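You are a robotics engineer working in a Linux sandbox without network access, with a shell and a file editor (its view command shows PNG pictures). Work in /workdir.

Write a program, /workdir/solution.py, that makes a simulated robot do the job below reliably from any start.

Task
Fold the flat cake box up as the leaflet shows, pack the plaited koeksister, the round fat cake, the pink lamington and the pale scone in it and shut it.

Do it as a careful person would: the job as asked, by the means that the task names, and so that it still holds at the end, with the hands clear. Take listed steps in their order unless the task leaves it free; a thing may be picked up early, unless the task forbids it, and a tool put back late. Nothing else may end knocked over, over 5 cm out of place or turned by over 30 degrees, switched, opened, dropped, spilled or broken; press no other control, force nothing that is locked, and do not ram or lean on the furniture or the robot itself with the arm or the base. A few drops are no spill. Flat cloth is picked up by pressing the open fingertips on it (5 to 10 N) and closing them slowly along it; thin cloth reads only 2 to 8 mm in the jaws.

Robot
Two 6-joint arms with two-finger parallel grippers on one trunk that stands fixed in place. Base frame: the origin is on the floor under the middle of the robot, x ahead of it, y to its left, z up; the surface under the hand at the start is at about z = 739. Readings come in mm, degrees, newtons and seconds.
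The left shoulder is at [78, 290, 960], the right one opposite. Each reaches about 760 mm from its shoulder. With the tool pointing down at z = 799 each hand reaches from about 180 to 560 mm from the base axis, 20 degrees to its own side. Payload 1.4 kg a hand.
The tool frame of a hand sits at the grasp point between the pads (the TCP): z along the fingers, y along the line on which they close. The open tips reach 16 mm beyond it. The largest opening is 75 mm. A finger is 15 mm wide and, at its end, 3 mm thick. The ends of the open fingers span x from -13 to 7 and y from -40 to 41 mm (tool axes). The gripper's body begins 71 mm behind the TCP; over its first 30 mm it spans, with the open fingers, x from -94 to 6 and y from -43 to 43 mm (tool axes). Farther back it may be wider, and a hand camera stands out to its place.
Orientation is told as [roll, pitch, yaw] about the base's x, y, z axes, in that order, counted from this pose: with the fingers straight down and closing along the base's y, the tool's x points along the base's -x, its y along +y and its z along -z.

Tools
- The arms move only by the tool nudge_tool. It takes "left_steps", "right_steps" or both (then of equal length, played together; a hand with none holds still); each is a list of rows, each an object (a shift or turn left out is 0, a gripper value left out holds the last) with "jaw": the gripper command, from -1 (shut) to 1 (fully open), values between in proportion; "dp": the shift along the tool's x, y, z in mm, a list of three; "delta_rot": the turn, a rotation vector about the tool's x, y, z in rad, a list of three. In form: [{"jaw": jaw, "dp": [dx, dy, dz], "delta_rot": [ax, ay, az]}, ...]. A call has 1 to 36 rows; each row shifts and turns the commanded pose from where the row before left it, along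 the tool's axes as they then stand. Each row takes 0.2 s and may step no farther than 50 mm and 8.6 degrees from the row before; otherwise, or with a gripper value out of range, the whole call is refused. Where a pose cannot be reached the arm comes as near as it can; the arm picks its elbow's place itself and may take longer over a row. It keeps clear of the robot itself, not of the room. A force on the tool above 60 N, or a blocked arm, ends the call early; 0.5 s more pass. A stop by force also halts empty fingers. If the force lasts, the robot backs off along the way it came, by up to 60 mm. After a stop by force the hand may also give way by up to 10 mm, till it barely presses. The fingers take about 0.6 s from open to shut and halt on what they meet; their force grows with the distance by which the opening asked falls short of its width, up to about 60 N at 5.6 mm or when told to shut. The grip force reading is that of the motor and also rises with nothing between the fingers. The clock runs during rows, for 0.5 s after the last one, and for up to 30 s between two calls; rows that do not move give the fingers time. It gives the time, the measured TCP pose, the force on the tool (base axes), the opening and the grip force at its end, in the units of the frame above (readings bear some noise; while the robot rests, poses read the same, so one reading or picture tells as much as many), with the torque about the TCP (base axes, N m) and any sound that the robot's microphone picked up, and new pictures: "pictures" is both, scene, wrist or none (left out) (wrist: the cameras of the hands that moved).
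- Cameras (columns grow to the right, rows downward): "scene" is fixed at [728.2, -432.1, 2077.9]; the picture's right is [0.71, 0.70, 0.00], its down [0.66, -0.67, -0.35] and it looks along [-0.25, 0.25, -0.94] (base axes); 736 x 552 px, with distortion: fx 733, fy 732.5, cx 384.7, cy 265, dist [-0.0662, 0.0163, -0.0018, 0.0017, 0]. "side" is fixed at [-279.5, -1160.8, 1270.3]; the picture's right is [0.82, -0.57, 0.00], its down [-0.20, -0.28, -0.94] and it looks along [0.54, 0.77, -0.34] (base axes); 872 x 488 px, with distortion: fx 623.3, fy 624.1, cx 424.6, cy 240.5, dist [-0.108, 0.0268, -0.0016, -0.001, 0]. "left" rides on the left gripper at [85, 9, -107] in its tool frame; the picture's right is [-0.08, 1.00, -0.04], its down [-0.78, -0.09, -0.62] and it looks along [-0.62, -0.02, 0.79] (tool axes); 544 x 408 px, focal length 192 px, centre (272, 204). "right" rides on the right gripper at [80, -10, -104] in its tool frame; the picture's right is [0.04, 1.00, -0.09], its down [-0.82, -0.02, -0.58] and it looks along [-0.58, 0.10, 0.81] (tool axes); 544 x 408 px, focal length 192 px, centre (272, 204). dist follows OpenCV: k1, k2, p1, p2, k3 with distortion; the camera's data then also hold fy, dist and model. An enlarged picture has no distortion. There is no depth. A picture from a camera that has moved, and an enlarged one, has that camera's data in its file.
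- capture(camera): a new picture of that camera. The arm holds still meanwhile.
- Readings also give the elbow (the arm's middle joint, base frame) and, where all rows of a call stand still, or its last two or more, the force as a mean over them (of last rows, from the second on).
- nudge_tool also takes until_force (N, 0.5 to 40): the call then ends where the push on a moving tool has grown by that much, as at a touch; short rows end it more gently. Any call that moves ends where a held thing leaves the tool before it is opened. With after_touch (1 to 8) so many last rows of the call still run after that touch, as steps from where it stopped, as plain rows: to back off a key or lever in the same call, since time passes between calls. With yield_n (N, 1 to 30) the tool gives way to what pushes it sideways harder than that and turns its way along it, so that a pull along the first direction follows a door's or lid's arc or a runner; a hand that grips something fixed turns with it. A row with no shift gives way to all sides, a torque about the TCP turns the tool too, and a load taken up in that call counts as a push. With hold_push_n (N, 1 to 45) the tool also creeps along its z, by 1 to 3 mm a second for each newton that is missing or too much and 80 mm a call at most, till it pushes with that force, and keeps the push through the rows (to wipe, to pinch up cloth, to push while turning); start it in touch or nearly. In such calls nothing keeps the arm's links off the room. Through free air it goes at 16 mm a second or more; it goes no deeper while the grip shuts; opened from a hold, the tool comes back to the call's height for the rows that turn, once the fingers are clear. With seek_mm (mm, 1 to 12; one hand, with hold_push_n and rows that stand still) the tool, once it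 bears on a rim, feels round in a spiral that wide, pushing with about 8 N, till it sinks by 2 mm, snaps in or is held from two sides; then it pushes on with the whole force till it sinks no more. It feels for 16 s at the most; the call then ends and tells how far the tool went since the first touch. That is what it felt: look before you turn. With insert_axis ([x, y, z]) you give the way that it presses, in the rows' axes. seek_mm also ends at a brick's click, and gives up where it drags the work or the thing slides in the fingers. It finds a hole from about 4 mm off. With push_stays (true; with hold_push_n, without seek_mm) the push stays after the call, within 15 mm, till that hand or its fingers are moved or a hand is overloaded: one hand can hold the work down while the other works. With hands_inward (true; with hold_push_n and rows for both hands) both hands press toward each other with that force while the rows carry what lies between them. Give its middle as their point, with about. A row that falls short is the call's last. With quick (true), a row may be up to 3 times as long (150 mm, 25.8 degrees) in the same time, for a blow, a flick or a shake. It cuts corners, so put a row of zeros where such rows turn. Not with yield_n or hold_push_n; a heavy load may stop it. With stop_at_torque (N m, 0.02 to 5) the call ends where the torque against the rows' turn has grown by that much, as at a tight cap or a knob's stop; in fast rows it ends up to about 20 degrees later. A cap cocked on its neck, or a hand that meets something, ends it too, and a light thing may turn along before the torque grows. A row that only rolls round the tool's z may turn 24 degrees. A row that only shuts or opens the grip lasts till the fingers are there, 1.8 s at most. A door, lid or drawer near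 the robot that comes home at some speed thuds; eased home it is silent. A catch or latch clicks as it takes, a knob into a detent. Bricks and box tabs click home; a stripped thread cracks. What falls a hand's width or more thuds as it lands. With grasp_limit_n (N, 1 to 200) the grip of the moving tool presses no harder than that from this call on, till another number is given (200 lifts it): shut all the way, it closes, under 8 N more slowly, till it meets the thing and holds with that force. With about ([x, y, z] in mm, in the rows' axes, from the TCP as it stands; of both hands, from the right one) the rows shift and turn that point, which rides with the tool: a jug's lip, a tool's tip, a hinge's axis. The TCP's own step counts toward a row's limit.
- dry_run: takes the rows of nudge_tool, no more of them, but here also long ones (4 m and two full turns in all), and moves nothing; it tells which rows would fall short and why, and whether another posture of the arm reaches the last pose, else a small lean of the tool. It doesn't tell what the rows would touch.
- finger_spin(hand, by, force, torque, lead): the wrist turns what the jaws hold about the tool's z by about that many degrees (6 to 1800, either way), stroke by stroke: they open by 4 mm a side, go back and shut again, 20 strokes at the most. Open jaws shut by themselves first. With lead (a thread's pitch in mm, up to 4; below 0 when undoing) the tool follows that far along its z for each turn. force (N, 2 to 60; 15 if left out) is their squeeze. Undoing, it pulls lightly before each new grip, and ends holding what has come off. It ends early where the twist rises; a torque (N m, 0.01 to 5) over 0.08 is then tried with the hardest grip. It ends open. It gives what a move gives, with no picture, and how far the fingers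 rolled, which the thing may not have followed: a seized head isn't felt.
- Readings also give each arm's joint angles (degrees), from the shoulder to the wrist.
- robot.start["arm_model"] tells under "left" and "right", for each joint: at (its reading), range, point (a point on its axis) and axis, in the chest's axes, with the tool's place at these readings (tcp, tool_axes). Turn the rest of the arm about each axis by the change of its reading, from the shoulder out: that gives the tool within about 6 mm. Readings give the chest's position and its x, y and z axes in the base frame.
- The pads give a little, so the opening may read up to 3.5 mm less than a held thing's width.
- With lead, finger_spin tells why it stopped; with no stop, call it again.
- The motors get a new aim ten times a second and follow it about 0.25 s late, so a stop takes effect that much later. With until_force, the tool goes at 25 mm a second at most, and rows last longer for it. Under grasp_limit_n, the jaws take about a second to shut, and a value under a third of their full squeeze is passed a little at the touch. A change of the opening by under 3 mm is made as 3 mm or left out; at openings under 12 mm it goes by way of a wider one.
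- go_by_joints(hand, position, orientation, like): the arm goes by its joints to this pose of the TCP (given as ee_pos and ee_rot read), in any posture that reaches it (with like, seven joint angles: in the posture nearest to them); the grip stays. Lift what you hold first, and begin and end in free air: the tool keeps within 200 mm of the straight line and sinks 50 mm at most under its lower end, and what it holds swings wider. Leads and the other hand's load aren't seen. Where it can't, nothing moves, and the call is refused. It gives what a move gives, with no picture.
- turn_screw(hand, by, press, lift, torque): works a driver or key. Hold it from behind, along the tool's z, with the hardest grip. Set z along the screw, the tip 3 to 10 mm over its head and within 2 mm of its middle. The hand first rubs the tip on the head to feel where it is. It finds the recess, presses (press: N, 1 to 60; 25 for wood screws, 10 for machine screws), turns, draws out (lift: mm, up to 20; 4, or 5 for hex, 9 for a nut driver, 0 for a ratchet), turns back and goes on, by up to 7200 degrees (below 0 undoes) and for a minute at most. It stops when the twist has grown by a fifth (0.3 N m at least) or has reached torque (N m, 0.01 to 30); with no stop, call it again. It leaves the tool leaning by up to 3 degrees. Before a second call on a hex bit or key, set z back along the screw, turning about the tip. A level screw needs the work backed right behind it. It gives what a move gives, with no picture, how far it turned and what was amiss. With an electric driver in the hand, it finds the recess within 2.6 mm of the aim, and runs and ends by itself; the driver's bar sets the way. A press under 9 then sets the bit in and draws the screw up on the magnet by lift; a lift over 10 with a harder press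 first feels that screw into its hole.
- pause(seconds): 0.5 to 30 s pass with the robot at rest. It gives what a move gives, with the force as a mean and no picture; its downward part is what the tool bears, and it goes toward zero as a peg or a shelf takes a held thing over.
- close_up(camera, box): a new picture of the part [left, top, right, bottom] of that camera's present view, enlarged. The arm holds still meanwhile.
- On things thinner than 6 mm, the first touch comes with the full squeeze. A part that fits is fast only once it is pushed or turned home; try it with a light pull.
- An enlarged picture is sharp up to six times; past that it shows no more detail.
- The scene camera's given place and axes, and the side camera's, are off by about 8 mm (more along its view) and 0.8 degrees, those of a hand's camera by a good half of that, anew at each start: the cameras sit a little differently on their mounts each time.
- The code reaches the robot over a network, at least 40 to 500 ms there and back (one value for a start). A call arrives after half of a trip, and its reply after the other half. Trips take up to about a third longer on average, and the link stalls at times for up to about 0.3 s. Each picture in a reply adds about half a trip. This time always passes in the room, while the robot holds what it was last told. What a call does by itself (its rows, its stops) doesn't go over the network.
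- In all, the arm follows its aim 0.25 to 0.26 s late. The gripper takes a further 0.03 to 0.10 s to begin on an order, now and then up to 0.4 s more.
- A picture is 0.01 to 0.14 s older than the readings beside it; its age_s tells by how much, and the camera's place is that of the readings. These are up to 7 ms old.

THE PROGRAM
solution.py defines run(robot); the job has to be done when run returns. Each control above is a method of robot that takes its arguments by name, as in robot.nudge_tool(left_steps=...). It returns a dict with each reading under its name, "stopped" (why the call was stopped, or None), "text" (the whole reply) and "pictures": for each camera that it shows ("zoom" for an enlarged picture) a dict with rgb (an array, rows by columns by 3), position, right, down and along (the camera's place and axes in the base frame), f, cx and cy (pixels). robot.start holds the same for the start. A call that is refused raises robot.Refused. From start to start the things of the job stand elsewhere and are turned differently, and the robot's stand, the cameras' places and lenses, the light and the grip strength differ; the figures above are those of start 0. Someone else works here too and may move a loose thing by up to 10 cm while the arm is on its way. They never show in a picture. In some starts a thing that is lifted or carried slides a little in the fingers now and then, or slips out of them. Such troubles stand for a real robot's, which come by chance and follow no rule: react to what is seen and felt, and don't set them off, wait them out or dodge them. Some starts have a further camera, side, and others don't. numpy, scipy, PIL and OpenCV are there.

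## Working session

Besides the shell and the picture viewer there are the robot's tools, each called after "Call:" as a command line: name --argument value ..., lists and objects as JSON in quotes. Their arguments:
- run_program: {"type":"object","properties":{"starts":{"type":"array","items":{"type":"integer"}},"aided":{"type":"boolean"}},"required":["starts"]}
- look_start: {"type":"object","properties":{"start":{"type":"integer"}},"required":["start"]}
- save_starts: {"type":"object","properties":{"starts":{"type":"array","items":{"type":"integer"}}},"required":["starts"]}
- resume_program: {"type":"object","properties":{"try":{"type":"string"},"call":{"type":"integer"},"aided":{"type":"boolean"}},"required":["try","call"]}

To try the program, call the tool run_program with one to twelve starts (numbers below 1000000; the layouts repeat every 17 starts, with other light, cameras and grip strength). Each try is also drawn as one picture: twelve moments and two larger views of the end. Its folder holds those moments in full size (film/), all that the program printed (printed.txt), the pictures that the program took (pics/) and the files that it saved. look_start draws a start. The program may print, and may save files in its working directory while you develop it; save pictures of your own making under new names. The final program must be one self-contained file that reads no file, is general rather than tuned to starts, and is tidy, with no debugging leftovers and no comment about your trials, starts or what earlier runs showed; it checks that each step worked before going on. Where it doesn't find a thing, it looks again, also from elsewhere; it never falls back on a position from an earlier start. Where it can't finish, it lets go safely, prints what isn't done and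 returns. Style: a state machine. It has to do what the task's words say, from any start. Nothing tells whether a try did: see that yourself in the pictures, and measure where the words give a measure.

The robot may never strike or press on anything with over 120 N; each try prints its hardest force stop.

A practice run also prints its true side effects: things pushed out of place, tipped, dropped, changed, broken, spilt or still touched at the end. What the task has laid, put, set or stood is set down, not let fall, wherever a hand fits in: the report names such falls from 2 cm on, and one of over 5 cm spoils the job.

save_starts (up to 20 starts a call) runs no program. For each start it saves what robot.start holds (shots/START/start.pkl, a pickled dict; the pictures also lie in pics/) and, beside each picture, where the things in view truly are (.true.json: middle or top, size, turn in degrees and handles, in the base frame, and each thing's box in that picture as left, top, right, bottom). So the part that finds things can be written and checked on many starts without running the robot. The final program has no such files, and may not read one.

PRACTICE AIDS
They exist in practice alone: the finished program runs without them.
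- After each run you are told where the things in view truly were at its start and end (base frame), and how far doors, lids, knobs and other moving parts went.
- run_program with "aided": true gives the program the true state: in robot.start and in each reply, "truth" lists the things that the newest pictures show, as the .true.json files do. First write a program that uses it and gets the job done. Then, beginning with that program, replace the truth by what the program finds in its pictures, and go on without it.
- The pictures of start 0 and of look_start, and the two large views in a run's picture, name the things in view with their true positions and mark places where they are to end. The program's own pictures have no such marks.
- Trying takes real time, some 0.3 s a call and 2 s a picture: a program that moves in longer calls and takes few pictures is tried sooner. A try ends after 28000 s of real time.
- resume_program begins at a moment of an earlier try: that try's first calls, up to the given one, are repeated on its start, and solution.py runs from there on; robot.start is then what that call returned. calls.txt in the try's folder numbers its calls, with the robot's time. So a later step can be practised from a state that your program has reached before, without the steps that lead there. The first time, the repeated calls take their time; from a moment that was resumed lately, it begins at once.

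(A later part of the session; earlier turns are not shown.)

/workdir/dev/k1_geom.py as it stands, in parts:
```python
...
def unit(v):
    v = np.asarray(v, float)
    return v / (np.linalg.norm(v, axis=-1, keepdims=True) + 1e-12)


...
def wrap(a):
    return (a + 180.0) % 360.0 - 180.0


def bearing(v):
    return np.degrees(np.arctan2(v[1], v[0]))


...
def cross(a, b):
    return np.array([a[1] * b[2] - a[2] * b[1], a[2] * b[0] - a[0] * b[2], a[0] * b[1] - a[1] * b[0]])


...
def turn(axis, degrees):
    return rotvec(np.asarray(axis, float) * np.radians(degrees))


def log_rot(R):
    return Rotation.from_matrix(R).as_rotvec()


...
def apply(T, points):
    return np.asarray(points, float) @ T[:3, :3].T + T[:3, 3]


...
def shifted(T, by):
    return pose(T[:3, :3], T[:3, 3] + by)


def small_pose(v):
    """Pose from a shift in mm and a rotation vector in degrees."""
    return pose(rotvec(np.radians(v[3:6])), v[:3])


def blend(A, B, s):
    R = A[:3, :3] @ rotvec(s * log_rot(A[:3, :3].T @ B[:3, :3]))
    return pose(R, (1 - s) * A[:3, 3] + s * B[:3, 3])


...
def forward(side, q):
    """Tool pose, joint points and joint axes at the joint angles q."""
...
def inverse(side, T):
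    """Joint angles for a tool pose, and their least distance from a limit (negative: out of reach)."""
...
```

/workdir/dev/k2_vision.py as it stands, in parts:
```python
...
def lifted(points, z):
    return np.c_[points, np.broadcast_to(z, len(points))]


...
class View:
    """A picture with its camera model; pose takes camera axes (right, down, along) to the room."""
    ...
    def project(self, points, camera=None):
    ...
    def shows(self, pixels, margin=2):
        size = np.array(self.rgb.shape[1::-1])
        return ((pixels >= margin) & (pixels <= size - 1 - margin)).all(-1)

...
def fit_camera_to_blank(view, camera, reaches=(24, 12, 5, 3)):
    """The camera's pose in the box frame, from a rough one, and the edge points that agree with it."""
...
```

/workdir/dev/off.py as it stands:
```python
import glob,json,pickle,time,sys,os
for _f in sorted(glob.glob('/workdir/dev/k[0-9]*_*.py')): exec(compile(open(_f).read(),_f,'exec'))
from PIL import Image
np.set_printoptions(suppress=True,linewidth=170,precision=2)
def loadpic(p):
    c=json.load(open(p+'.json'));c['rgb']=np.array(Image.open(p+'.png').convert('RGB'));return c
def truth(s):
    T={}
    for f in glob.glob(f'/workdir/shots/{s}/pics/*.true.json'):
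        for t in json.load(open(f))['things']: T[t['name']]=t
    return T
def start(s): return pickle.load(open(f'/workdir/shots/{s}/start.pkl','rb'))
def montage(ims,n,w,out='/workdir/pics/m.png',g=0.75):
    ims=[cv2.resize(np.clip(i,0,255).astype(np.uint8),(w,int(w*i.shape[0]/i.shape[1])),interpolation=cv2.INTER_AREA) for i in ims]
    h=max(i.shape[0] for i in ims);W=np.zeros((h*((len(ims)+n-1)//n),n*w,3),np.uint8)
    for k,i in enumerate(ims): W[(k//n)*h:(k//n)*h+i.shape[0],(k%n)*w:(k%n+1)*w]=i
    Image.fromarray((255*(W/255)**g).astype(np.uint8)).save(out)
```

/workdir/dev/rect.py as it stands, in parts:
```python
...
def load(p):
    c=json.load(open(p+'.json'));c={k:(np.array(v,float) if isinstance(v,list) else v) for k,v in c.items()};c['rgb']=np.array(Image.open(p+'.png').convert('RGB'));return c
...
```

```bash
cd /workdir; cat > dev/k3_motion.py <<'E'

# ---------------------------------------------------------------- moving the arms

SIDES = ("left", "right")
TIP = np.array([0.5, 0.0, 16.0])
FULL_OPENING = 75.0


class Trouble(Exception):
    """A step did not work out."""


def attitude(back, pitch=0.0, roll=0.0):
    """Tool axes with the camera side toward the bearing back; pitch swings the tips away from that side."""
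    return turn(Z, back + 180) @ TOOL_DOWN @ turn(X, roll) @ turn(Y, -pitch)


def placed(R, point, part=TIP):
    """The tool pose that puts this part of the hand at the point."""
    return pose(R, np.asarray(point, float) - R @ part)


class Arm:
    """One arm: what it reads, what it was last told, and how its readings differ from the truth."""

    def __init__(self, side, reply):
        self.side = side
        self.note(reply)
        self.command = self.reading.copy()
        self.opening = FULL_OPENING
        self.told_mount = inv(self.reading) @ View(reply["pictures"][side]).told
        self.mount = self.told_mount

    def note(self, reply):
        R = Rotation.from_euler("xyz", reply[self.side + "_ee_rot"], degrees=True).as_matrix() @ TOOL_DOWN
        self.reading = pose(R, reply[self.side + "_ee_pos"])
        self.force = np.array(reply[self.side + "_wrist_force"], float)
        self.width = reply[self.side + "_width"]

    def true(self, reading):
        return reading

    def to_reading(self, true):
        return true

    @property
    def pose(self):
        return self.true(self.reading)

    @property
    def goal(self):
        return self.true(self.command)


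class Rig:
    """Both arms and the cameras."""

    def __init__(self, robot):
        self.robot = robot
        self.reply = robot.start
        self.arms = {side: Arm(side, robot.start) for side in SIDES}
        self.left, self.right = self.arms["left"], self.arms["right"]

    def call(self, tool, **arguments):
        self.reply = getattr(self.robot, tool)(**arguments)
        if "left_ee_pos" in self.reply:
            for arm in self.arms.values():
                arm.note(self.reply)
        return self.reply

    def move(self, speed=30.0, opening=None, rest=0, left=None, right=None, **options):
        """Take the hands through true poses, at no more than speed mm a row; tells if the move ran to its end."""
        paths = {side: [self.arms[side].to_reading(T) for T in np.reshape(path, (-1, 4, 4))]
                 for side, path in zip(SIDES, (left, right)) if path is not None}
        stops = {side: [self.arms[side].command] for side in paths}
        for goals in zip(*paths.values()):
            gaps = [gap(stops[side][-1], goal) for side, goal in zip(paths, goals)]
            count = int(max(max(mm / speed, degrees / min(8.0, speed / 2)) for mm, degrees in gaps)) + 1
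            for side, goal in zip(paths, goals):
                stops[side] += [blend(stops[side][-1], goal, (k + 1) / count) for k in range(count)]
        rows = {}
        for side, path in stops.items():
            path += path[-1:] * rest
            arm = self.arms[side]
            arm.opening = arm.opening if opening is None else opening
            steps = [inv(a) @ b for a, b in zip(path, path[1:])]
            rows[side] = [{"dp": step[:3, 3].tolist(), "delta_rot": log_rot(step[:3, :3]).tolist(),
                           "jaw": float(2 * arm.opening / FULL_OPENING - 1)} for step in steps]
        for first in range(0, len(steps), 36):
            reply = self.call("nudge_tool", **{side + "_steps": rows[side][first:first + 36] for side in rows}, **options)
            for side, path in stops.items():
                arm = self.arms[side]
                arm.command = arm.reading.copy() if reply["stopped"] else path[min(first + 36, len(steps))]
            if reply["stopped"]:
                return False
        return True

    def look(self, camera, box=None):
        if box is None:
            view = View(self.call("capture", camera=camera)["pictures"][camera])
        else:
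            view = View(self.call("close_up", camera=camera, box=[int(v) for v in box])["pictures"]["zoom"])
        if camera in SIDES:
            view.pose = self.arms[camera].pose @ self.arms[camera].mount
        return view

E
cat > dev/dbg.py <<'E'

import pickle as _pk
np.set_printoptions(suppress=True, linewidth=200, precision=1)
_LOG=[];_REC=[];_TRUTH={}
def log(*a):
    _LOG.append(' '.join(str(x) for x in a))
def flush():
    open('log.txt','w').write('\n'.join(_LOG)+'\n');_pk.dump(_REC,open('rec.pkl','wb'))
_SHORT={'front wall':'front','wall top':'top','inner wall':'inner','back wall':'back','lid':'lid','lid flap':'flap','right side':'near side','left side':'far side','right front ear':'near front ear','left front ear':'far front ear','right back ear':'near back ear','left back ear':'far back ear','right lid wing':'near wing','left lid wing':'far wing'}
_AB={'near side':'nS','far side':'fS','near front ear':'nFE','far front ear':'fFE','near back ear':'nBE','far back ear':'fBE','front':'F','top':'T','inner':'I','back':'B','lid':'L','near wing':'nW','far wing':'fW','flap':'Fl'}
_call0=Rig.call
_N=[0]
def true_box():
    b=_TRUTH['flat cake box'];return pose(turn(Z,b['yaw']-180),np.array(b['centre'])-[0,0,1.5])
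def true_folds(): return {v:_TRUTH['flat cake box '+k]['now'] for k,v in _SHORT.items() if 'flat cake box '+k in _TRUTH}
def _call(self,tool,**kw):
    r=_call0(self,tool,**kw);_N[0]+=1
    tr={t['name']:t for t in (r.get('truth') or [])};_TRUTH.update(tr)
    _REC.append(dict(n=_N[0],tool=tool,kw={k:v for k,v in kw.items() if 'steps' not in k},truth=tr,text=r['text'],read={s:a.reading for s,a in self.arms.items()},true={s:a.pose for s,a in self.arms.items()},width={s:a.width for s,a in self.arms.items()}))
    if tool not in('capture','close_up'):
        s=f"#{_N[0]} t{r['t']:.0f}"
        B=true_box() if 'flat cake box' in _TRUTH else getattr(self,'dbg_box',np.eye(4))
        for h,a in self.arms.items():
            if h+'_steps' in kw or kw.get('hand')==h: s+=f" {h[0]}{apply(inv(B)@a.pose,TIP)} F{(a.force@B[:3,:3]).round().astype(int)} w{a.width:.0f}"
        if 'flat cake box' in tr:
            b=tr['flat cake box'];s+=f" |box {b['centre'][0]:.0f},{b['centre'][1]:.0f},{b['centre'][2]:.0f} y{wrap(b['yaw']-180):.0f}"+(f" TILT{b['tilt']}" if b.get('tilt') else '')
        f={v:tr['flat cake box '+k]['now'] for k,v in _SHORT.items() if 'flat cake box '+k in tr}
        s+=' '+' '.join(f"{a}{f[k]:.0f}" for k,a in _AB.items() if k in f and abs(f[k])>0.5)
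        if r['stopped']: s+=' STOP:'+str(r['stopped'])[:40]
        for l in r['text'].split('\n'):
            if 'sound' in l or 'heard' in l or 'short' in l: s+=' !'+l[:80]
        log(' '.join(s.split()).replace('[ ','['))
    return r
Rig.call=_call
def run(robot):
    import traceback
    _TRUTH.update({t['name']:t for t in (robot.start.get('truth') or [])})
    try: main(robot)
    except Exception: log(traceback.format_exc());print(traceback.format_exc()[-300:])
    finally: flush()
E
cat > dev/mk.sh <<'E'
#!/bin/bash
# dev/mk.sh exp.py : build solution.py from library + debug hooks + experiment (defines main(robot))
cd /workdir; cat dev/k[0-9]*_*.py dev/dbg.py "$@" > solution.py; python3 -m py_compile solution.py
E
chmod +x dev/mk.sh
cat > dev/e2.py <<'E'
def main(robot):
    rig=Rig(robot);B=true_box();rng=np.random.default_rng(1)
    park={'left':placed(attitude(180),[270,330,960]),'right':placed(attitude(150),[230,-420,980])}
    for side,other in (('right','left'),('left','right')):
        rig.move(**{other:park[other]})
        Ts=[]
        while len(Ts)<26:
            p=apply(B,[rng.uniform(-130,170),rng.uniform(-300,200),rng.uniform(25,160)])
            R=attitude(bearing(ARM_FOOT[side]-p)+rng.uniform(-95,95),rng.uniform(-25,55),rng.uniform(-45,45))
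            T=placed(R,p);q,m=inverse(side,T)
            if m<5: continue
            v=View(robot.start['pictures'][side]);v.pose=T@rig.arms[side].mount
            px=v.project(apply(B,lifted(RIM,3)))
            if (v.shows(px)&(px[:,1]<230)).mean()<0.35 or v.pose[2,3]<B[2,3]+60 or v.pose[0,3]<200: continue
            if forward(side,q)[1][3:,0].min()<210 or p[1]>B[1,3]+120 and p[2]<B[2,3]+60: continue
            Ts.append((q,T))
        q=inverse(side,rig.arms[side].reading)[0]
        while Ts:
            k=int(np.argmin([abs(a-q).max() for a,_ in Ts]));q1,T=Ts.pop(k)
            path=[forward(side,q+(q1-q)*s)[0] for s in np.linspace(0,1,7)[1:]]
            for P in path: P[2,3]=max(P[2,3],B[2,3]+35)
            rig.move(speed=45,opening=0,rest=1,**{side:path});q=q1
            rig.look(side)
        rig.move(**{side:shifted(rig.arms[side].goal,[0,0,60])})
E
dev/mk.sh dev/e2.py
```

```text
(no output)
```

Call:
run_program --starts '[4,16]' --aided true

```text
start 4: the program ran to its end; ended at 165 s after 108 calls; force stops 0; side effects: none; picture: runs/004_start4/film.png
truly, at the start (base frame, mm): flat cake box middle [428.0, -132.0, 735.0], turned -179.0 degrees; plaited koeksister middle [394.0, 350.0, 748.0], turned -134.0 degrees; flat cake box inside top [428.0, -134.0, 737.0], turned -179.0 degrees; round fat cake middle [446.0, 316.0, 752.0], turned 173.0 degrees; pink lamington middle [529.0, 281.0, 751.0], turned 37.0 degrees; pale scone middle [607.0, 281.0, 752.0], turned 91.0 degrees; flat cake box right front ear middle [314.0, -28.0, 735.0], turned to -0.0 degrees (shut 90.0, open 0.0); flat cake box right side middle [316.0, -135.0, 735.0], turned to 0.0 degrees (shut 90.0, open 0.0); flat cake box front wall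 middle [425.0, -25.0, 735.0], turned to -0.0 degrees (shut 90.0, open 0.0); flat cake box wall top middle [425.0, 4.0, 735.0], turned to -0.0 degrees (shut 90.0, open 0.0); flat cake box inner wall middle [424.0, 32.0, 735.0], turned to -0.0 degrees (shut 90.0, open 0.0); flat cake box right back ear middle [319.0, -242.0, 735.0], turned to 0.0 degrees (shut 90.0, open 0.0); flat cake box back wall middle [431.0, -239.0, 735.0], turned to -0.0 degrees (shut 90.0, open 0.0); flat cake box left front ear middle [537.0, -22.0, 735.0], turned to -0.0 degrees (shut 90.0, open 0.0); flat cake box left side middle [540.0, -129.0, 735.0], turned to 0.0 degrees (shut 90.0, open 0.0); enamel cake tray middle [509.0, 306.0, 740.0], turned -106.0 degrees
truly, at the end (base frame, mm): flat cake box middle [428.0, -132.0, 735.0], turned -179.0 degrees; plaited koeksister middle [394.0, 350.0, 748.0], turned -134.0 degrees; flat cake box inside top [428.0, -134.0, 737.0], turned -179.0 degrees; round fat cake middle [446.0, 316.0, 752.0], turned 173.0 degrees; pink lamington middle [529.0, 281.0, 751.0], turned 37.0 degrees; pale scone middle [607.0, 281.0, 752.0], turned 91.0 degrees; flat cake box right front ear middle [314.0, -28.0, 735.0], turned to -0.0 degrees (shut 90.0, open 0.0); flat cake box front wall middle [425.0, -25.0, 735.0], turned to -0.0 degrees (shut 90.0, open 0.0); flat cake box wall top middle [425.0, 4.0, 735.0], turned to -0.0 degrees (shut 90.0, open 0.0); flat cake box inner wall middle [424.0, 32.0, 735.0], turned to -0.0 degrees (shut 90.0, open 0.0); flat cake box right side middle [316.0, -135.0, 735.0], turned to 0.0 degrees (shut 90.0, open 0.0); flat cake box left front ear middle [537.0, -22.0, 735.0], turned to -0.0 degrees (shut 90.0, open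 0.0); flat cake box right back ear middle [319.0, -242.0, 735.0], turned to 0.0 degrees (shut 90.0, open 0.0); flat cake box left side middle [540.0, -129.0, 735.0], turned to 0.0 degrees (shut 90.0, open 0.0); flat cake box back wall middle [431.0, -239.0, 735.0], turned to -0.0 degrees (shut 90.0, open 0.0); flat cake box right lid wing middle [332.0, -347.0, 735.0], turned to 0.0 degrees (shut 90.0, open 0.0)
truly, parts that move: flat cake box right front ear turns from 90 (shut) to 0 (open) degrees: -0 at the start, -0 to -0 on the way, -0 at the end; flat cake box right side turns from 90 (shut) to 0 (open) degrees: 0 at the start, 0 to 0 on the way, 0 at the end; flat cake box front wall turns from 90 (shut) to 0 (open) degrees: -0 at the start, -0 to -0 on the way, -0 at the end; flat cake box wall top turns from 90 (shut) to 0 (open) degrees: -0 at the start, -0 to -0 on the way, -0 at the end; flat cake box inner wall turns from 90 (shut) to 0 (open) degrees: -0 at the start, -0 to -0 on the way, -0 at the end; flat cake box right back ear turns from 90 (shut) to 0 (open) degrees: 0 at the start, 0 to 0 on the way, 0 at the end; flat cake box back wall turns from 90 (shut) to 0 (open) degrees: -0 at the start, -0 to -0 on the way, -0 at the end; flat cake box left front ear turns from 90 (shut) to 0 (open) degrees: -0 at the start, -0 to -0 on the way, -0 at the end

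start 16: the program ran to its end; ended at 168 s after 108 calls; force stops 0; side effects: none; picture: runs/004_start16/film.png
truly, at the start (base frame, mm): flat cake box middle [425.0, -161.0, 744.0], turned 170.0 degrees; plaited koeksister middle [507.0, 145.0, 756.0], turned 33.0 degrees; flat cake box inside top [425.0, -163.0, 745.0], turned 170.0 degrees; round fat cake middle [321.0, 291.0, 761.0], turned -87.0 degrees; pink lamington middle [374.0, 252.0, 759.0], turned -103.0 degrees; pale scone middle [431.0, 198.0, 760.0], turned -85.0 degrees; enamel cake tray middle [413.0, 222.0, 748.0], turned 43.0 degrees; flat cake box right front ear middle [333.0, -36.0, 744.0], turned to -0.0 degrees (shut 90.0, open 0.0); flat cake box right side middle [315.0, -142.0, 744.0], turned to 0.0 degrees (shut 90.0, open 0.0); flat cake box front wall middle [444.0, -56.0, 744.0], turned to -0.0 degrees (shut 90.0, open 0.0); flat cake box right back ear middle [296.0, -247.0, 744.0], turned to 0.0 degrees (shut 90.0, open 0.0); flat cake box wall top middle [449.0, -27.0, 744.0], turned to -0.0 degrees (shut 90.0, open 0.0); flat cake box inner wall middle [453.0, 1.0, 744.0], turned to -0.0 degrees (shut 90.0, open 0.0); flat cake box back wall middle [407.0, -267.0, 744.0], turned to -0.0 degrees (shut 90.0, open 0.0); flat cake box right lid wing middle [288.0, -353.0, 744.0], turned to 0.0 degrees (shut 90.0, open 0.0); flat cake box left front ear middle [554.0, -75.0, 744.0], turned to -0.0 degrees (shut 90.0, open 0.0)
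truly, at the end (base frame, mm): flat cake box middle [425.0, -161.0, 744.0], turned 170.0 degrees; plaited koeksister middle [507.0, 145.0, 756.0], turned 33.0 degrees; flat cake box inside top [425.0, -163.0, 745.0], turned 170.0 degrees; round fat cake middle [321.0, 291.0, 761.0], turned -87.0 degrees; pink lamington middle [374.0, 252.0, 759.0], turned -103.0 degrees; pale scone middle [431.0, 198.0, 760.0], turned -85.0 degrees; flat cake box wall top middle [449.0, -27.0, 744.0], turned to -0.0 degrees (shut 90.0, open 0.0); flat cake box front wall middle [444.0, -56.0, 744.0], turned to -0.0 degrees (shut 90.0, open 0.0); flat cake box inner wall middle [453.0, 1.0, 744.0], turned to -0.0 degrees (shut 90.0, open 0.0); flat cake box right front ear middle [333.0, -36.0, 744.0], turned to -0.0 degrees (shut 90.0, open 0.0); flat cake box left front ear middle [554.0, -75.0, 744.0], turned to -0.0 degrees (shut 90.0, open 0.0); flat cake box right side middle [315.0, -142.0, 744.0], turned to 0.0 degrees (shut 90.0, open 0.0); flat cake box right lid wing middle [288.0, -353.0, 744.0], turned to 0.0 degrees (shut 90.0, open 0.0); flat cake box left side middle [536.0, -181.0, 744.0], turned to 0.0 degrees (shut 90.0, open 0.0); flat cake box lid flap middle [372.0, -463.0, 744.0], turned to 0.0 degrees (shut 90.0, open 0.0); flat cake box lid middle [389.0, -367.0, 744.0], turned to 0.0 degrees (shut 90.0, open 0.0)
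truly, parts that move: flat cake box right front ear turns from 90 (shut) to 0 (open) degrees: -0 at the start, -0 to -0 on the way, -0 at the end; flat cake box right side turns from 90 (shut) to 0 (open) degrees: 0 at the start, 0 to 0 on the way, 0 at the end; flat cake box front wall turns from 90 (shut) to 0 (open) degrees: -0 at the start, -0 to -0 on the way, -0 at the end; flat cake box right back ear turns from 90 (shut) to 0 (open) degrees: 0 at the start, 0 to 0 on the way, 0 at the end; flat cake box wall top turns from 90 (shut) to 0 (open) degrees: -0 at the start, -0 to -0 on the way, -0 at the end; flat cake box inner wall turns from 90 (shut) to 0 (open) degrees: -0 at the start, -0 to -0 on the way, -0 at the end; flat cake box back wall turns from 90 (shut) to 0 (open) degrees: -0 at the start, -0 to -0 on the way, -0 at the end; flat cake box right lid wing turns from 90 (shut) to 0 (open) degrees: 0 at the start, 0 to 0 on the way, 0 at the end
```

```bash
cd /workdir; cat >> dev/off.py <<'E'
def loadrun(d):
    """records of a run; those with a picture get 'pic' (path) """
    d=glob.glob(f'/workdir/runs/{d}*')[0]
    R=pickle.load(open(d+'/rec.pkl','rb'));fs=sorted(f[:-4] for f in glob.glob(d+'/pics/*.png'))
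    rs=[r for r in R if r['tool'] in('capture','close_up')]
    for r,f in zip(rs[::-1],fs[::-1]): r['pic']=f
    return R
def tbox(b): return pose(turn(Z,b['yaw']-180),np.array(b['centre'])-[0,0,1.5])
E
cat > dev/t.py <<'E'
exec(open('dev/off.py').read())
out={}
for run_,s in (('004_start4',4),('004_start16',16)):
    R=loadrun(run_);B=tbox(truth(s)['flat cake box'])
    for r in R:
        if 'pic' not in r: continue
        h=r['kw']['camera'];v=View(loadpic(r['pic']))
        C,m=fit_camera_to_blank(v,inv(B)@v.pose)
        if C is None: print('fail');continue
        res=((v.project(m[0],C)-m[1])*m[2]).sum(1)
        M=inv(r['read'][h])@v.told;T=B@C@inv(M);q=inverse(h,r['read'][h])[0]
        ax=forward(h,q)[2];w=np.degrees(log_rot(T[:3,:3]@r['read'][h][:3,:3].T))
        if s==4: print(h[0],q.round(),len(res),res.std().round(2),(T[:3,3]-r['read'][h][:3,3]).round(1),np.linalg.solve(ax[3:].T,w).round(1))
        if len(res)>90 and res.std()<.3: out.setdefault((s,h),[]).append((r['read'][h],M,C,B,m,r['pic']))
pickle.dump(out,open('dev/cal.pkl','wb'));print({k:len(v) for k,v in out.items()})
E
python3 dev/t.py
```

```text
r [31. 51. 55. 59. -7. 23.] 137 0.16 [ 1.4 -0.3 -3.2] [-0.3  1.   2.8]
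r [-2. 50. 59. 74.  3. 50.] 178 0.11 [ 1.  -1.  -3.3] [-0.4  0.4  2.9]
r [-13.  40.  87.  46.  -4.  86.] 143 0.13 [-2.  -1.9 -2.6] [-0.3  0.5  2.9]
r [  1.  20. 114.  42.  -6.  55.] 187 0.2 [ 0.7 -2.3 -2.6] [-0.5  0.7  3.1]
r [ 12.  10. 121.  27.  22.  36.] 179 0.1 [ 0.3 -1.5 -0.4] [-0.2  0.5  3.1]
r [ 10.  -6. 148.  10.  28.  25.] 193 0.22 [-1.4  1.2 -0.8] [-0.6  0.5  2.9]
r [  0.  11. 125.  30.   3.  -2.] 250 0.19 [-1.   2.  -2.1] [-0.7  0.6  2.9]
r [ 27.  24. 105.  42.   7.   2.] 243 0.16 [ 0.5  0.8 -2.2] [-0.4  0.8  3. ]
r [10. 31. 89. 47. 24.  2.] 145 0.12 [-0.3  1.2 -2.1] [-0.3  0.3  2.9]
r [ 27.  16. 123.  32.  14. -16.] 238 0.18 [-0.7  1.1 -2. ] [-0.5  0.8  3.1]
r [ 60.  29. 102.  39.  27. -38.] 153 0.13 [ 0.2 -0.  -3.2] [-0.   1.   3.1]
r [ 45.  28.  96.  61.  12. -75.] 186 0.16 [-2.2  1.6 -3. ] [-0.7  0.8  2.9]
r [ 26.  16. 125.  27. -24. -47.] 156 0.11 [-1.4  1.3 -1. ] [-0.4  1.1  2.8]
r [ -8.  24. 129.  24. -38. -24.] 223 0.26 [-1.2  2.2 -1.2] [-0.8  0.8  2.8]
r [-39.  20. 117.  33. -44. -47.] 256 0.24 [-2.8  2.8 -2.2] [-0.7  0.3  3. ]
r [-22.  30.  99.  17. -40. -63.] 164 0.15 [-6.5 -2.   2.3] [-0.7  1.3  3.4]
r [ -7.  33.  97.  42. -27. -91.] 205 0.14 [-3.8 -0.1 -1.3] [-0.5  0.7  3.2]
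r [-33.  21. 112.  68. -54. -64.] 321 0.28 [-2.8  2.5 -3.7] [-1.1  0.3  2.5]
r [-35.  12. 118.  50. -46. -85.] 304 0.21 [-3.4  3.4 -2. ] [-0.7  0.4  2.9]
r [-33.  37.  91.  67. -45. -44.] 308 0.26 [-2.4  1.  -3.6] [-1.3  0.3  3.1]
r [  3.  39.  98.  60. -41. -42.] 185 0.22 [ 0.5  1.  -2. ] [-1.1  0.7  3. ]
r [  2.  53.  54.  71.  15. -52.] 191 0.21 [-2.4  2.7 -3.2] [-0.2  0.4  2.9]
r [49. 28. 96. 28.  2. 27.] 138 0.13 [ 0.3  0.3 -2.1] [-0.2  1.2  2.7]
r [  1.  -9. 147.  -5.   1.  66.] 182 0.14 [-0.5 -1.9  0.1] [-0.3  0.7  2.9]
r [-37.  15. 134.   3. -33.  66.] 150 0.25 [-1.2 -0.5 -2.1] [-0.4  0.7  3.1]
r [35. 41. 91. 80. 26. 91.] 182 0.27 [ 3.4 -0.7 -3.9] [-0.8  0.4  3.3]
l [-21.  47.  60.  44.  25.  17.] 259 0.28 [-3.1  0.8  6.3] [-1.6  0.8  3.7]
l [-36.  55.  49.  55.  33.  17.] 245 0.26 [-2.2 -1.2  3.7] [-1.4  0.6  3.9]
l [-45.  65.  40.  61.  33.  11.] 206 0.24 [-1.2 -1.2  2.4] [-1.3  0.7  3.8]
l [-44.  72.  33.  49.  29.  -2.] 197 0.27 [-5.3 -1.1  3.1] [-1.1  0.8  4.3]
l [-56.  61.  51.  44.  10.  -9.] 183 0.23 [-4.2 -2.7  1. ] [-1.1  0.9  3.8]
l [-35.  53.  59.  40.  27. -12.] 235 0.26 [-3.1 -1.5  4.8] [-1.3  1.   4. ]
l [-19.  41.  81.  21.  27.   1.] 210 0.32 [-5.2  0.1  7. ] [-1.5  1.2  4. ]
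l [-44.  59.  80.  -1.  41. -22.] 150 0.19 [-3.5  5.   5.1] [-0.8  1.1  4.4]
l [-35.  49.  86.   3.  20. -51.] 179 0.18 [-5.8 -1.5  7. ] [-1.3  1.4  4. ]
l [-34.  36.  94.  31.  29. -55.] 311 0.22 [-2.7 -2.4  5.3] [-1.8  1.3  4. ]
l [-21.  19. 113.  24.  28. -76.] 216 0.17 [-3.6 -2.2  7.4] [-2.3  1.5  3.9]
l [-36.  26.  97.  35.  -7. -80.] 151 0.12 [-2.9 -5.7  6.2] [-2.   1.6  3.6]
l [-35.  69.  46.  30.  12. -57.] 146 0.2 [-5.3 -2.3  5.5] [-1.6  1.5  4. ]
l [-60.  51.  79.  18. -26.  -5.] 215 0.2 [-7.  -4.9 -0.8] [-1.2  1.1  3.6]
l [-46.  45.  82.  40. -15.   4.] 236 0.25 [-5.2 -7.4  0.3] [-1.4  1.1  3.5]
l [-51.  68.  55.  10.   4.  29.] 172 0.23 [-5.   1.9  2.5] [-1.   0.8  3.9]
l [-43.  69.  44.  18.  25.  33.] 173 0.24 [-7.2 -0.3  3. ] [-0.8  1.   4.3]
l [-44.  38.  91.   7.   9.  82.] 218 0.25 [-5.2 -1.1  4. ] [-1.5  0.6  3.7]
l [-42.  30. 100.  21.  12.  87.] 246 0.28 [-4.5 -4.   4.8] [-1.7  0.6  3.8]
l [-54.  29. 104.  36.  -4.  83.] 283 0.24 [-4.2 -4.9  1.6] [-1.8  0.5  3.4]
l [-67.  41. 105.  -4. -25.  56.] 177 0.2 [-6.4 -2.   1.2] [-1.2  0.8  3.6]
l [-40.  28. 137. -40.  17.  59.] 227 0.23 [-7.  -0.3  8.2] [-1.4  0.8  4. ]
l [-49.  29. 124. -23. -24.  12.] 234 0.24 [-6.2 -2.8  4.9] [-1.4  1.1  3.7]
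l [-36.  53.  63.  75.  18.  58.] 206 0.29 [ 0.3 -6.  -0.6] [-2.4  0.5  3.4]
l [-36.  64.  50.  53.  56. 111.] 149 0.19 [-1.7  2.1  3.2] [-2.7  0.3  2.7]
l [-55.  68.  41.  82. -23. -34.] 253 0.26 [-4.3 -8.8 -5.8] [-1.7  1.4  2.9]
{(4, 'right'): 26, (4, 'left'): 25, (16, 'right'): 26, (16, 'left'): 26}
```

```bash
cd /workdir; cat > dev/t.py <<'E'
exec(open('dev/off.py').read())
D=pickle.load(open('dev/cal.pkl','rb'))
def grav(h,q):
    T,P,A=forward(h,q)
    ms=[(1.3,(P[1]+P[2])/2,1),(0.85,(P[2]+P[3])/2,2),(0.46,(P[3]+P[4])/2-20*A[4],3),(0.35,P[4]+5*A[5],4),(0.7,P[4]+75*A[5],5)]
    return np.array([sum(cross(c-P[j],-9.81e-3*m*Z)@A[j] for m,c,k in ms if k>=j) for j in range(6)])
groups=dict(off=6,mount=6,box=4,comp=4,foc=1,pp=2,bias=1,k1=1,base=6,link=5,lash=3)
for key,L in D.items():
    h=key[1];pre=[]
    for Tr,M,C,B,m,pic in L:
        q=inverse(h,Tr)[0];pre.append((q,grav(h,q),M,B,[a[::3] for a in m],View(loadpic(pic))))
    print(key)
    for use in (['off','box'],['off','mount','box'],['off','mount','box','comp'],['off','mount','box','comp','foc','pp','bias','k1'],['off','mount','box','comp','foc','pp','bias','k1','lash'],['off','mount','box','comp','foc','pp','bias','k1','lash','base'],['off','mount','box','comp','foc','pp','bias','k1','lash','base','link']):
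        def un(x):
            p={k:np.zeros(n) for k,n in groups.items()};i=0
            for k in use: p[k]=x[i:i+groups[k]];i+=groups[k]
            return p
        def f(x):
            p=un(x);o=[]
            for q,g,M,B,m,v in pre:
                T,P,A=forward(h,q+p['off']+np.r_[0,p['comp'],0]*g+np.r_[0,0,0,p['lash']]*np.tanh(g/.1))
                T[:3,3]+=p['link'][0]*unit(P[2]-P[1])+p['link'][1]*unit(P[3]-P[2])+p['link'][2]*unit(P[4]-P[3])+p['link'][3]*A[1]+p['link'][4]*A[4]
                F=pose(p=ARM_FOOT[h]);T=F@small_pose(p['base'])@inv(F)@T
                C=inv(B@small_pose(np.r_[p['box'][:3],0,0,p['box'][3]]))@T@M@small_pose(p['mount'])
                u=(v.project(m[0],C)-v.centre)/v.focal
                u=u*(1+.01*p['foc']+.01*p['k1']*(u**2).sum(1,keepdims=True))*v.focal+v.centre+p['pp']
                o.append(((u-m[1])*m[2]).sum(1)+p['bias'])
            return np.r_[np.concatenate(o),x*.1,p['box']*3]
        s=least_squares(f,np.zeros(sum(groups[k] for k in use)),loss='soft_l1',f_scale=.5);p=un(s.x)
        print('  ',s.fun[:-len(s.x)-4].std().round(3),' '.join(f'{k}{p[k]}' for k in use) if len(use) in (8,11) else use[-1])
E
time python3 dev/t.py
```

```text
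(4, 'right')
   1.15 box
   0.937 box
   0.632 comp
   0.577 off[  0.19  -2.36   1.49  -0.53   0.55 -10.92] mount[28.07  3.56  2.24  0.9  -8.64 10.47] box[-3.93 -0.12  3.11  0.51] comp[ 0.15 -0.04  0.76  1.28] foc[0.56] pp[-0.39 -0.17] bias[-0.66] k1[-0.21]
   0.51 lash
   0.429 base
   0.416 off[-0.14 -0.7   0.68 -0.59  0.53  1.45] mount[ 2.    1.42  1.75  0.09 -0.8   0.91] box[-0.   -0.    0.    0.02] comp[ 0.07 -0.03  0.49  1.22] foc[0.19] pp[-0.03 -0.07] bias[-0.42] k1[-0.08] lash[ 0.2  0.  -0. ] base[ 0.28  3.23 -3.06  0.06 -0.57 -0.15] link[-0.38 -1.68  1.55 -0.19  0.61]
(4, 'left')
   2.306 box
   0.91 box
   0.763 comp
   0.746 off[-0.02 -1.56  1.01 -2.63  1.56 -2.39] mount[ 9.34  4.64 -3.23  0.66 -4.09  4.58] box[ 0.24 -0.32 -0.03 -0.18] comp[0.1  0.05 0.55 1.19] foc[0.94] pp[0.06 0.47] bias[-0.54] k1[0.1]
   0.718 lash
   0.574 base
   0.51 off[ 0.07  0.76  0.44 -3.34  1.88  2.48] mount[-1.62  5.61 -3.03  0.79 -0.71  0.82] box[ 0.    0.   -0.   -0.03] comp[0.03 0.02 0.52 1.57] foc[0.75] pp[-0.11  0.13] bias[-0.7] k1[0.01] lash[ 0.12 -0.07  0.  ] base[-1.85 -2.83  4.13  0.08 -0.86  0.06] link[-3.26 -2.71  0.58  0.19  1.84]
(16, 'right')
   2.069 box
   0.895 box
   0.685 comp
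   0.649 off[-0.79 -1.85  1.48  0.72 -1.55 14.48] mount[-15.55   2.75  -6.21   0.88   5.74  -7.33] box[-11.46  -0.09   1.77  -0.42] comp[0.13 0.02 0.42 0.45] foc[0.59] pp[0.08 0.22] bias[-0.48] k1[-0.28]
   0.646 lash
   0.41 base
   0.372 off[-0.26  0.09  0.63  0.82 -1.47 -2.89] mount[22.21  2.45 -0.8  -0.84 -5.18  5.94] box[-0.01  0.    0.   -0.03] comp[0.05 0.01 0.38 0.27] foc[0.02] pp[ 0.04 -0.34] bias[-0.26] k1[-0.16] lash[ 0.17  0.14 -0.  ] base[ 8.4  -3.19 -2.34 -0.12 -1.1  -0.27] link[-1.8  -1.57  1.46  0.8  -0.51]
(16, 'left')
   3.075 box
   1.305 box
   1.228 comp
   1.202 off[ -1.09  -0.44   0.26  -2.49  -2.73 -19.4 ] mount[ 41.2   14.84   5.98  -0.52 -11.73  15.65] box[-0.54  0.69 -4.07 -0.46] comp[0.06 0.13 0.35 0.39] foc[0.64] pp[0.47 1.19] bias[-0.24] k1[-0.04]
   1.198 lash
   0.798 base
   0.725 off[-0.24  0.73  0.11 -2.62 -2.04 -7.17] mount[15.43  9.51  1.23  0.01 -4.62  5.64] box[ 0.    0.01  0.   -0.05] comp[0.03 0.01 0.37 1.15] foc[0.19] pp[-0.74  0.4 ] bias[-0.56] k1[0.3] lash[ 0.3 -0.   0. ] base[-2.77 -7.64 -1.74  0.16 -1.33 -0.26] link[-3.29 -3.82 -2.66 -0.31  0.14]
real	1m26.952s
user	2m29.727s
sys	0m0.124s
```

```bash
cd /workdir; cat > dev/t.py <<'E'
exec(open('dev/off.py').read())
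D=pickle.load(open('dev/cal.pkl','rb'))
def grav(h,q):
    T,P,A=forward(h,q)
    ms=[(1.3,(P[1]+P[2])/2,1),(0.85,(P[2]+P[3])/2,2),(0.46,(P[3]+P[4])/2-20*A[4],3),(0.35,P[4]+5*A[5],4),(0.7,P[4]+75*A[5],5)]
    return np.array([sum(cross(c-P[j],-9.81e-3*m*Z)@A[j] for m,c,k in ms if k>=j) for j in range(6)])
# intrinsics with free poses
for key,L in D.items():
    h=key[1];H=np.zeros((6,6));g=np.zeros(6);e0=0;n=0
    for Tr,M,C,B,m,pic in L:
        v=View(loadpic(pic))
        def f(x):
            u=(v.project(m[0],C@small_pose(x[6:]))-v.centre)/v.focal
            u=u*(1+.01*x[0]+.01*x[1]*(u**2).sum(1,keepdims=True))*v.focal+v.centre+x[2:4]
            return ((u-m[1])*m[2]).sum(1)+x[4]+x[5]*(m[0][:,2]<1)
        r=f(np.zeros(12));J=np.array([(f(e*1e-3)-r)/1e-3 for e in np.eye(12)]).T
        P=np.eye(len(r))-J[:,6:]@np.linalg.pinv(J[:,6:]);A=P@J[:,:6];r=P@r
        H+=A.T@A;g+=A.T@r;e0+=r@r;n+=len(r)
    x=-np.linalg.solve(H,g);print(key,'foc k1 pp bias facing',x,np.sqrt(e0/n),np.sqrt((e0+g@x)/n))
groups=dict(off=6,mount=6,comp=4,base=6,lash=3)
sig=dict(off=2,mount=[2.5]*3+[.4]*3,comp=[.1,.1,1,1],base=[8]*3+[1]*3,lash=.3)
for key,L in D.items():
    h=key[1];pre=[]
    for Tr,M,C,B,m,pic in L:
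        q=inverse(h,Tr)[0];pre.append((q,grav(h,q),M,B@C))
    use=list(groups)
    def un(x):
        p={k:np.zeros(n) for k,n in groups.items()};i=0
        for k in use: p[k]=x[i:i+groups[k]]*sig[k];i+=groups[k]
        return p
    def f(x):
        p=un(x);o=[]
        for q,g,M,C in pre:
            T,P,A=forward(h,q+p['off']+np.r_[0,p['comp'],0]*g+np.r_[0,0,0,p['lash']]*np.tanh(g/.05))
            F=pose(p=ARM_FOOT[h]);T=F@small_pose(p['base'])@inv(F)@T
            E=inv(T@pose(p=TIP))@C@inv(M@small_pose(p['mount']))@pose(p=TIP)
            o.append(np.r_[E[:3,3],np.degrees(log_rot(E[:3,:3]))*3])
        return np.r_[np.concatenate(o)/.5,x]
    s=least_squares(f,np.zeros(sum(groups[k] for k in use)),loss='soft_l1',f_scale=2);p=un(s.x)
    r=s.fun[:-len(s.x)].reshape(-1,6)*.5/[1,1,1,3,3,3]
    print(key,r.std(0),' '.join(f'{k}{p[k]}' for k in use))
    if key==(16,'left'):
        q0=pre[0][0]
        for a,b in zip(pre,r): print(a[0].round(),np.sign(a[0]-q0).astype(int),b.round(1));q0=a[0]
E
time python3 dev/t.py
```

```text
(4, 'right') foc k1 pp bias facing [ 0.34  0.04  0.09  0.09 -0.36 -0.  ] 0.19539694384448403 0.17920822018483792
(4, 'left') foc k1 pp bias facing [ 0.52  0.1   0.29  0.35 -0.53 -0.15] 0.23466317713766346 0.18848099971481141
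(16, 'right') foc k1 pp bias facing [ 0.44 -0.01  0.07  0.22 -0.2  -0.24] 0.17292291417776526 0.1553008054377584
(16, 'left') foc k1 pp bias facing [ 0.39  0.06 -0.12  0.15 -0.38 -0.26] 0.2166281394691169 0.1760639310010251
(4, 'right') [0.71 0.55 1.2  0.13 0.14 0.14] off[-0.21 -0.57  0.72 -0.76  0.58  2.58] mount[-0.27  0.58  1.96  0.03 -0.1   0.04] comp[0.07 0.   0.3  0.49] base[-1.64  2.47 -2.56  0.1  -0.72 -0.05] lash[0.18 0.17 0.  ]
(4, 'left') [0.7  0.94 0.91 0.11 0.06 0.16] off[ 0.21  0.57 -0.1  -2.79  1.79  3.31] mount[-2.94  2.82 -2.11  0.49 -0.23  0.15] comp[0.02 0.08 0.38 1.21] base[-7.21  1.24  1.45  0.11 -0.89  0.05] lash[ 0.16 -0.07  0.  ]
(16, 'right') [0.55 0.47 0.54 0.12 0.09 0.12] off[-0.35  0.28  0.32  1.08 -1.5   5.2 ] mount[ 4.69  0.16 -2.83 -0.06 -0.14 -0.2 ] comp[0.06 0.01 0.45 0.74] base[ 6.63 -3.55 -2.48 -0.11 -1.24 -0.09] lash[0.09 0.12 0.  ]
(16, 'left') [1.01 0.7  0.52 0.08 0.11 0.12] off[-0.45  0.85 -0.1  -2.36 -2.32 -0.08] mount[-0.05  5.74  0.76  0.11 -0.24 -0.17] comp[0.05 0.07 0.49 0.39] base[-8.46 -2.53  0.83 -0.19 -1.54 -0.11] lash[-0.05  0.08  0.  ]
[-45.  43.  73.  48.   6.  31.] [0 0 0 0 0 0] [-0.3  0.2 -0.1  0.  -0.  -0. ]
[-46.  51.  66.  48. -15.   5.] [-1  1 -1  1 -1 -1] [-0.   0.1  0.3  0.   0.1 -0.1]
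[-58.  61.  48.  47.   9.  -9.] [-1  1 -1 -1  1 -1] [-0.1  1.5 -0.8 -0.1 -0.1 -0.1]
[-55.  60.  53.  42.   8. -24.] [ 1 -1  1 -1 -1 -1] [ 0.8 -1.9  0.1  0.   0.   0.3]
[-38.  63.  37.  51.  26. -14.] [ 1  1 -1  1  1  1] [ 0.3 -0.7  0.3 -0.   0.1  0.2]
[-23.  53.  57.  32.  26.  -0.] [ 1 -1  1 -1  1  1] [ 0.3  0.7 -1.1 -0.1  0.2 -0. ]
[-59.  31.  93.  28. -10. -33.] [-1 -1  1 -1 -1 -1] [ 1.5 -0.7  0.2  0.  -0.1  0.1]
[-61.  53.  72.  23. -26.  -5.] [-1  1 -1 -1 -1  1] [ 0.1  0.2  0.2 -0.1  0.  -0.2]
[-42.  52.  84. -11.  -3. -39.] [ 1 -1  1 -1  1 -1] [ 0.8 -1.3 -0.3 -0.   0.   0.1]
[-38.  52.  76.   9.  19. -52.] [ 1  1 -1  1  1 -1] [ 0.6 -1.3  0.3 -0.1  0.1  0.1]
[-24.  48.  73.  25.  29. -64.] [ 1 -1 -1  1  1 -1] [ 1.5 -0.1  0.8 -0.1 -0.1  0.2]
[-34.  40.  86.  35.  29. -56.] [-1 -1  1  1  1  1] [-1.2  0.5  0.4  0.  -0.1 -0.1]
[-35.  42.  97.   8.   7. -67.] [-1  1  1 -1 -1 -1] [-1.2  0.4 -0.2  0.1 -0.1  0. ]
[-37.  34.  84.  41.  -7. -80.] [-1 -1 -1  1 -1 -1] [-0.7 -0.3  0.7 -0.1  0.2 -0.1]
[-42.  65.  57.  36.  33. -66.] [-1  1 -1 -1  1  1] [-2.2  0.5 -1.1  0.1 -0.1 -0.1]
[-67.  43. 100.   0. -25.  56.] [-1 -1  1 -1 -1  1] [ 0.2 -0.2  0.5  0.   0.2 -0.1]
[-71.  55.  71.  19. -23.  67.] [-1  1 -1  1  1  1] [ 1.4  0.4  0.2  0.   0.1 -0.2]
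[-53.  34.  95.  41.  -5.  83.] [ 1 -1  1  1  1  1] [-1.7  0.2  0.1 -0.  -0.1  0.2]
[-44.  35.  90.  27.  12.  87.] [ 1  1 -1 -1  1  1] [-1.   0.5  0.2  0.  -0.1  0. ]
[-47.  42.  80.  14.  10.  83.] [-1  1 -1 -1 -1 -1] [ 1.1  0.5 -0.6 -0.1  0.2 -0.1]
[-43.  52.  78.  -2.  14.  72.] [ 1  1 -1 -1  1 -1] [-0.2  0.1 -0.7  0.  -0.  -0. ]
[-40.  67.  48.  34.  20.  92.] [ 1  1 -1  1  1  1] [-1.  -0.1  0.7  0.1 -0.3 -0.1]
[-50.  62.  52.  49.  -8.  88.] [-1 -1  1  1 -1 -1] [ 0.5 -0.   0.1  0.2 -0.1 -0.1]
[-39.  72.  31.  61.  56. 110.] [ 1  1 -1  1  1  1] [-0.4 -0.4 -0.2  0.   0.   0. ]
[-53.  21. 120.  -9.  29.  68.] [-1 -1  1 -1 -1 -1] [ 1.   0.3 -0.7 -0.1  0.1 -0. ]
[-41.  30. 129. -34.  17.  59.] [ 1  1  1 -1 -1 -1] [-1.5 -0.3  0.   0.1 -0.1  0. ]
real	0m7.191s
user	0m7.532s
sys	0m0.198s
```

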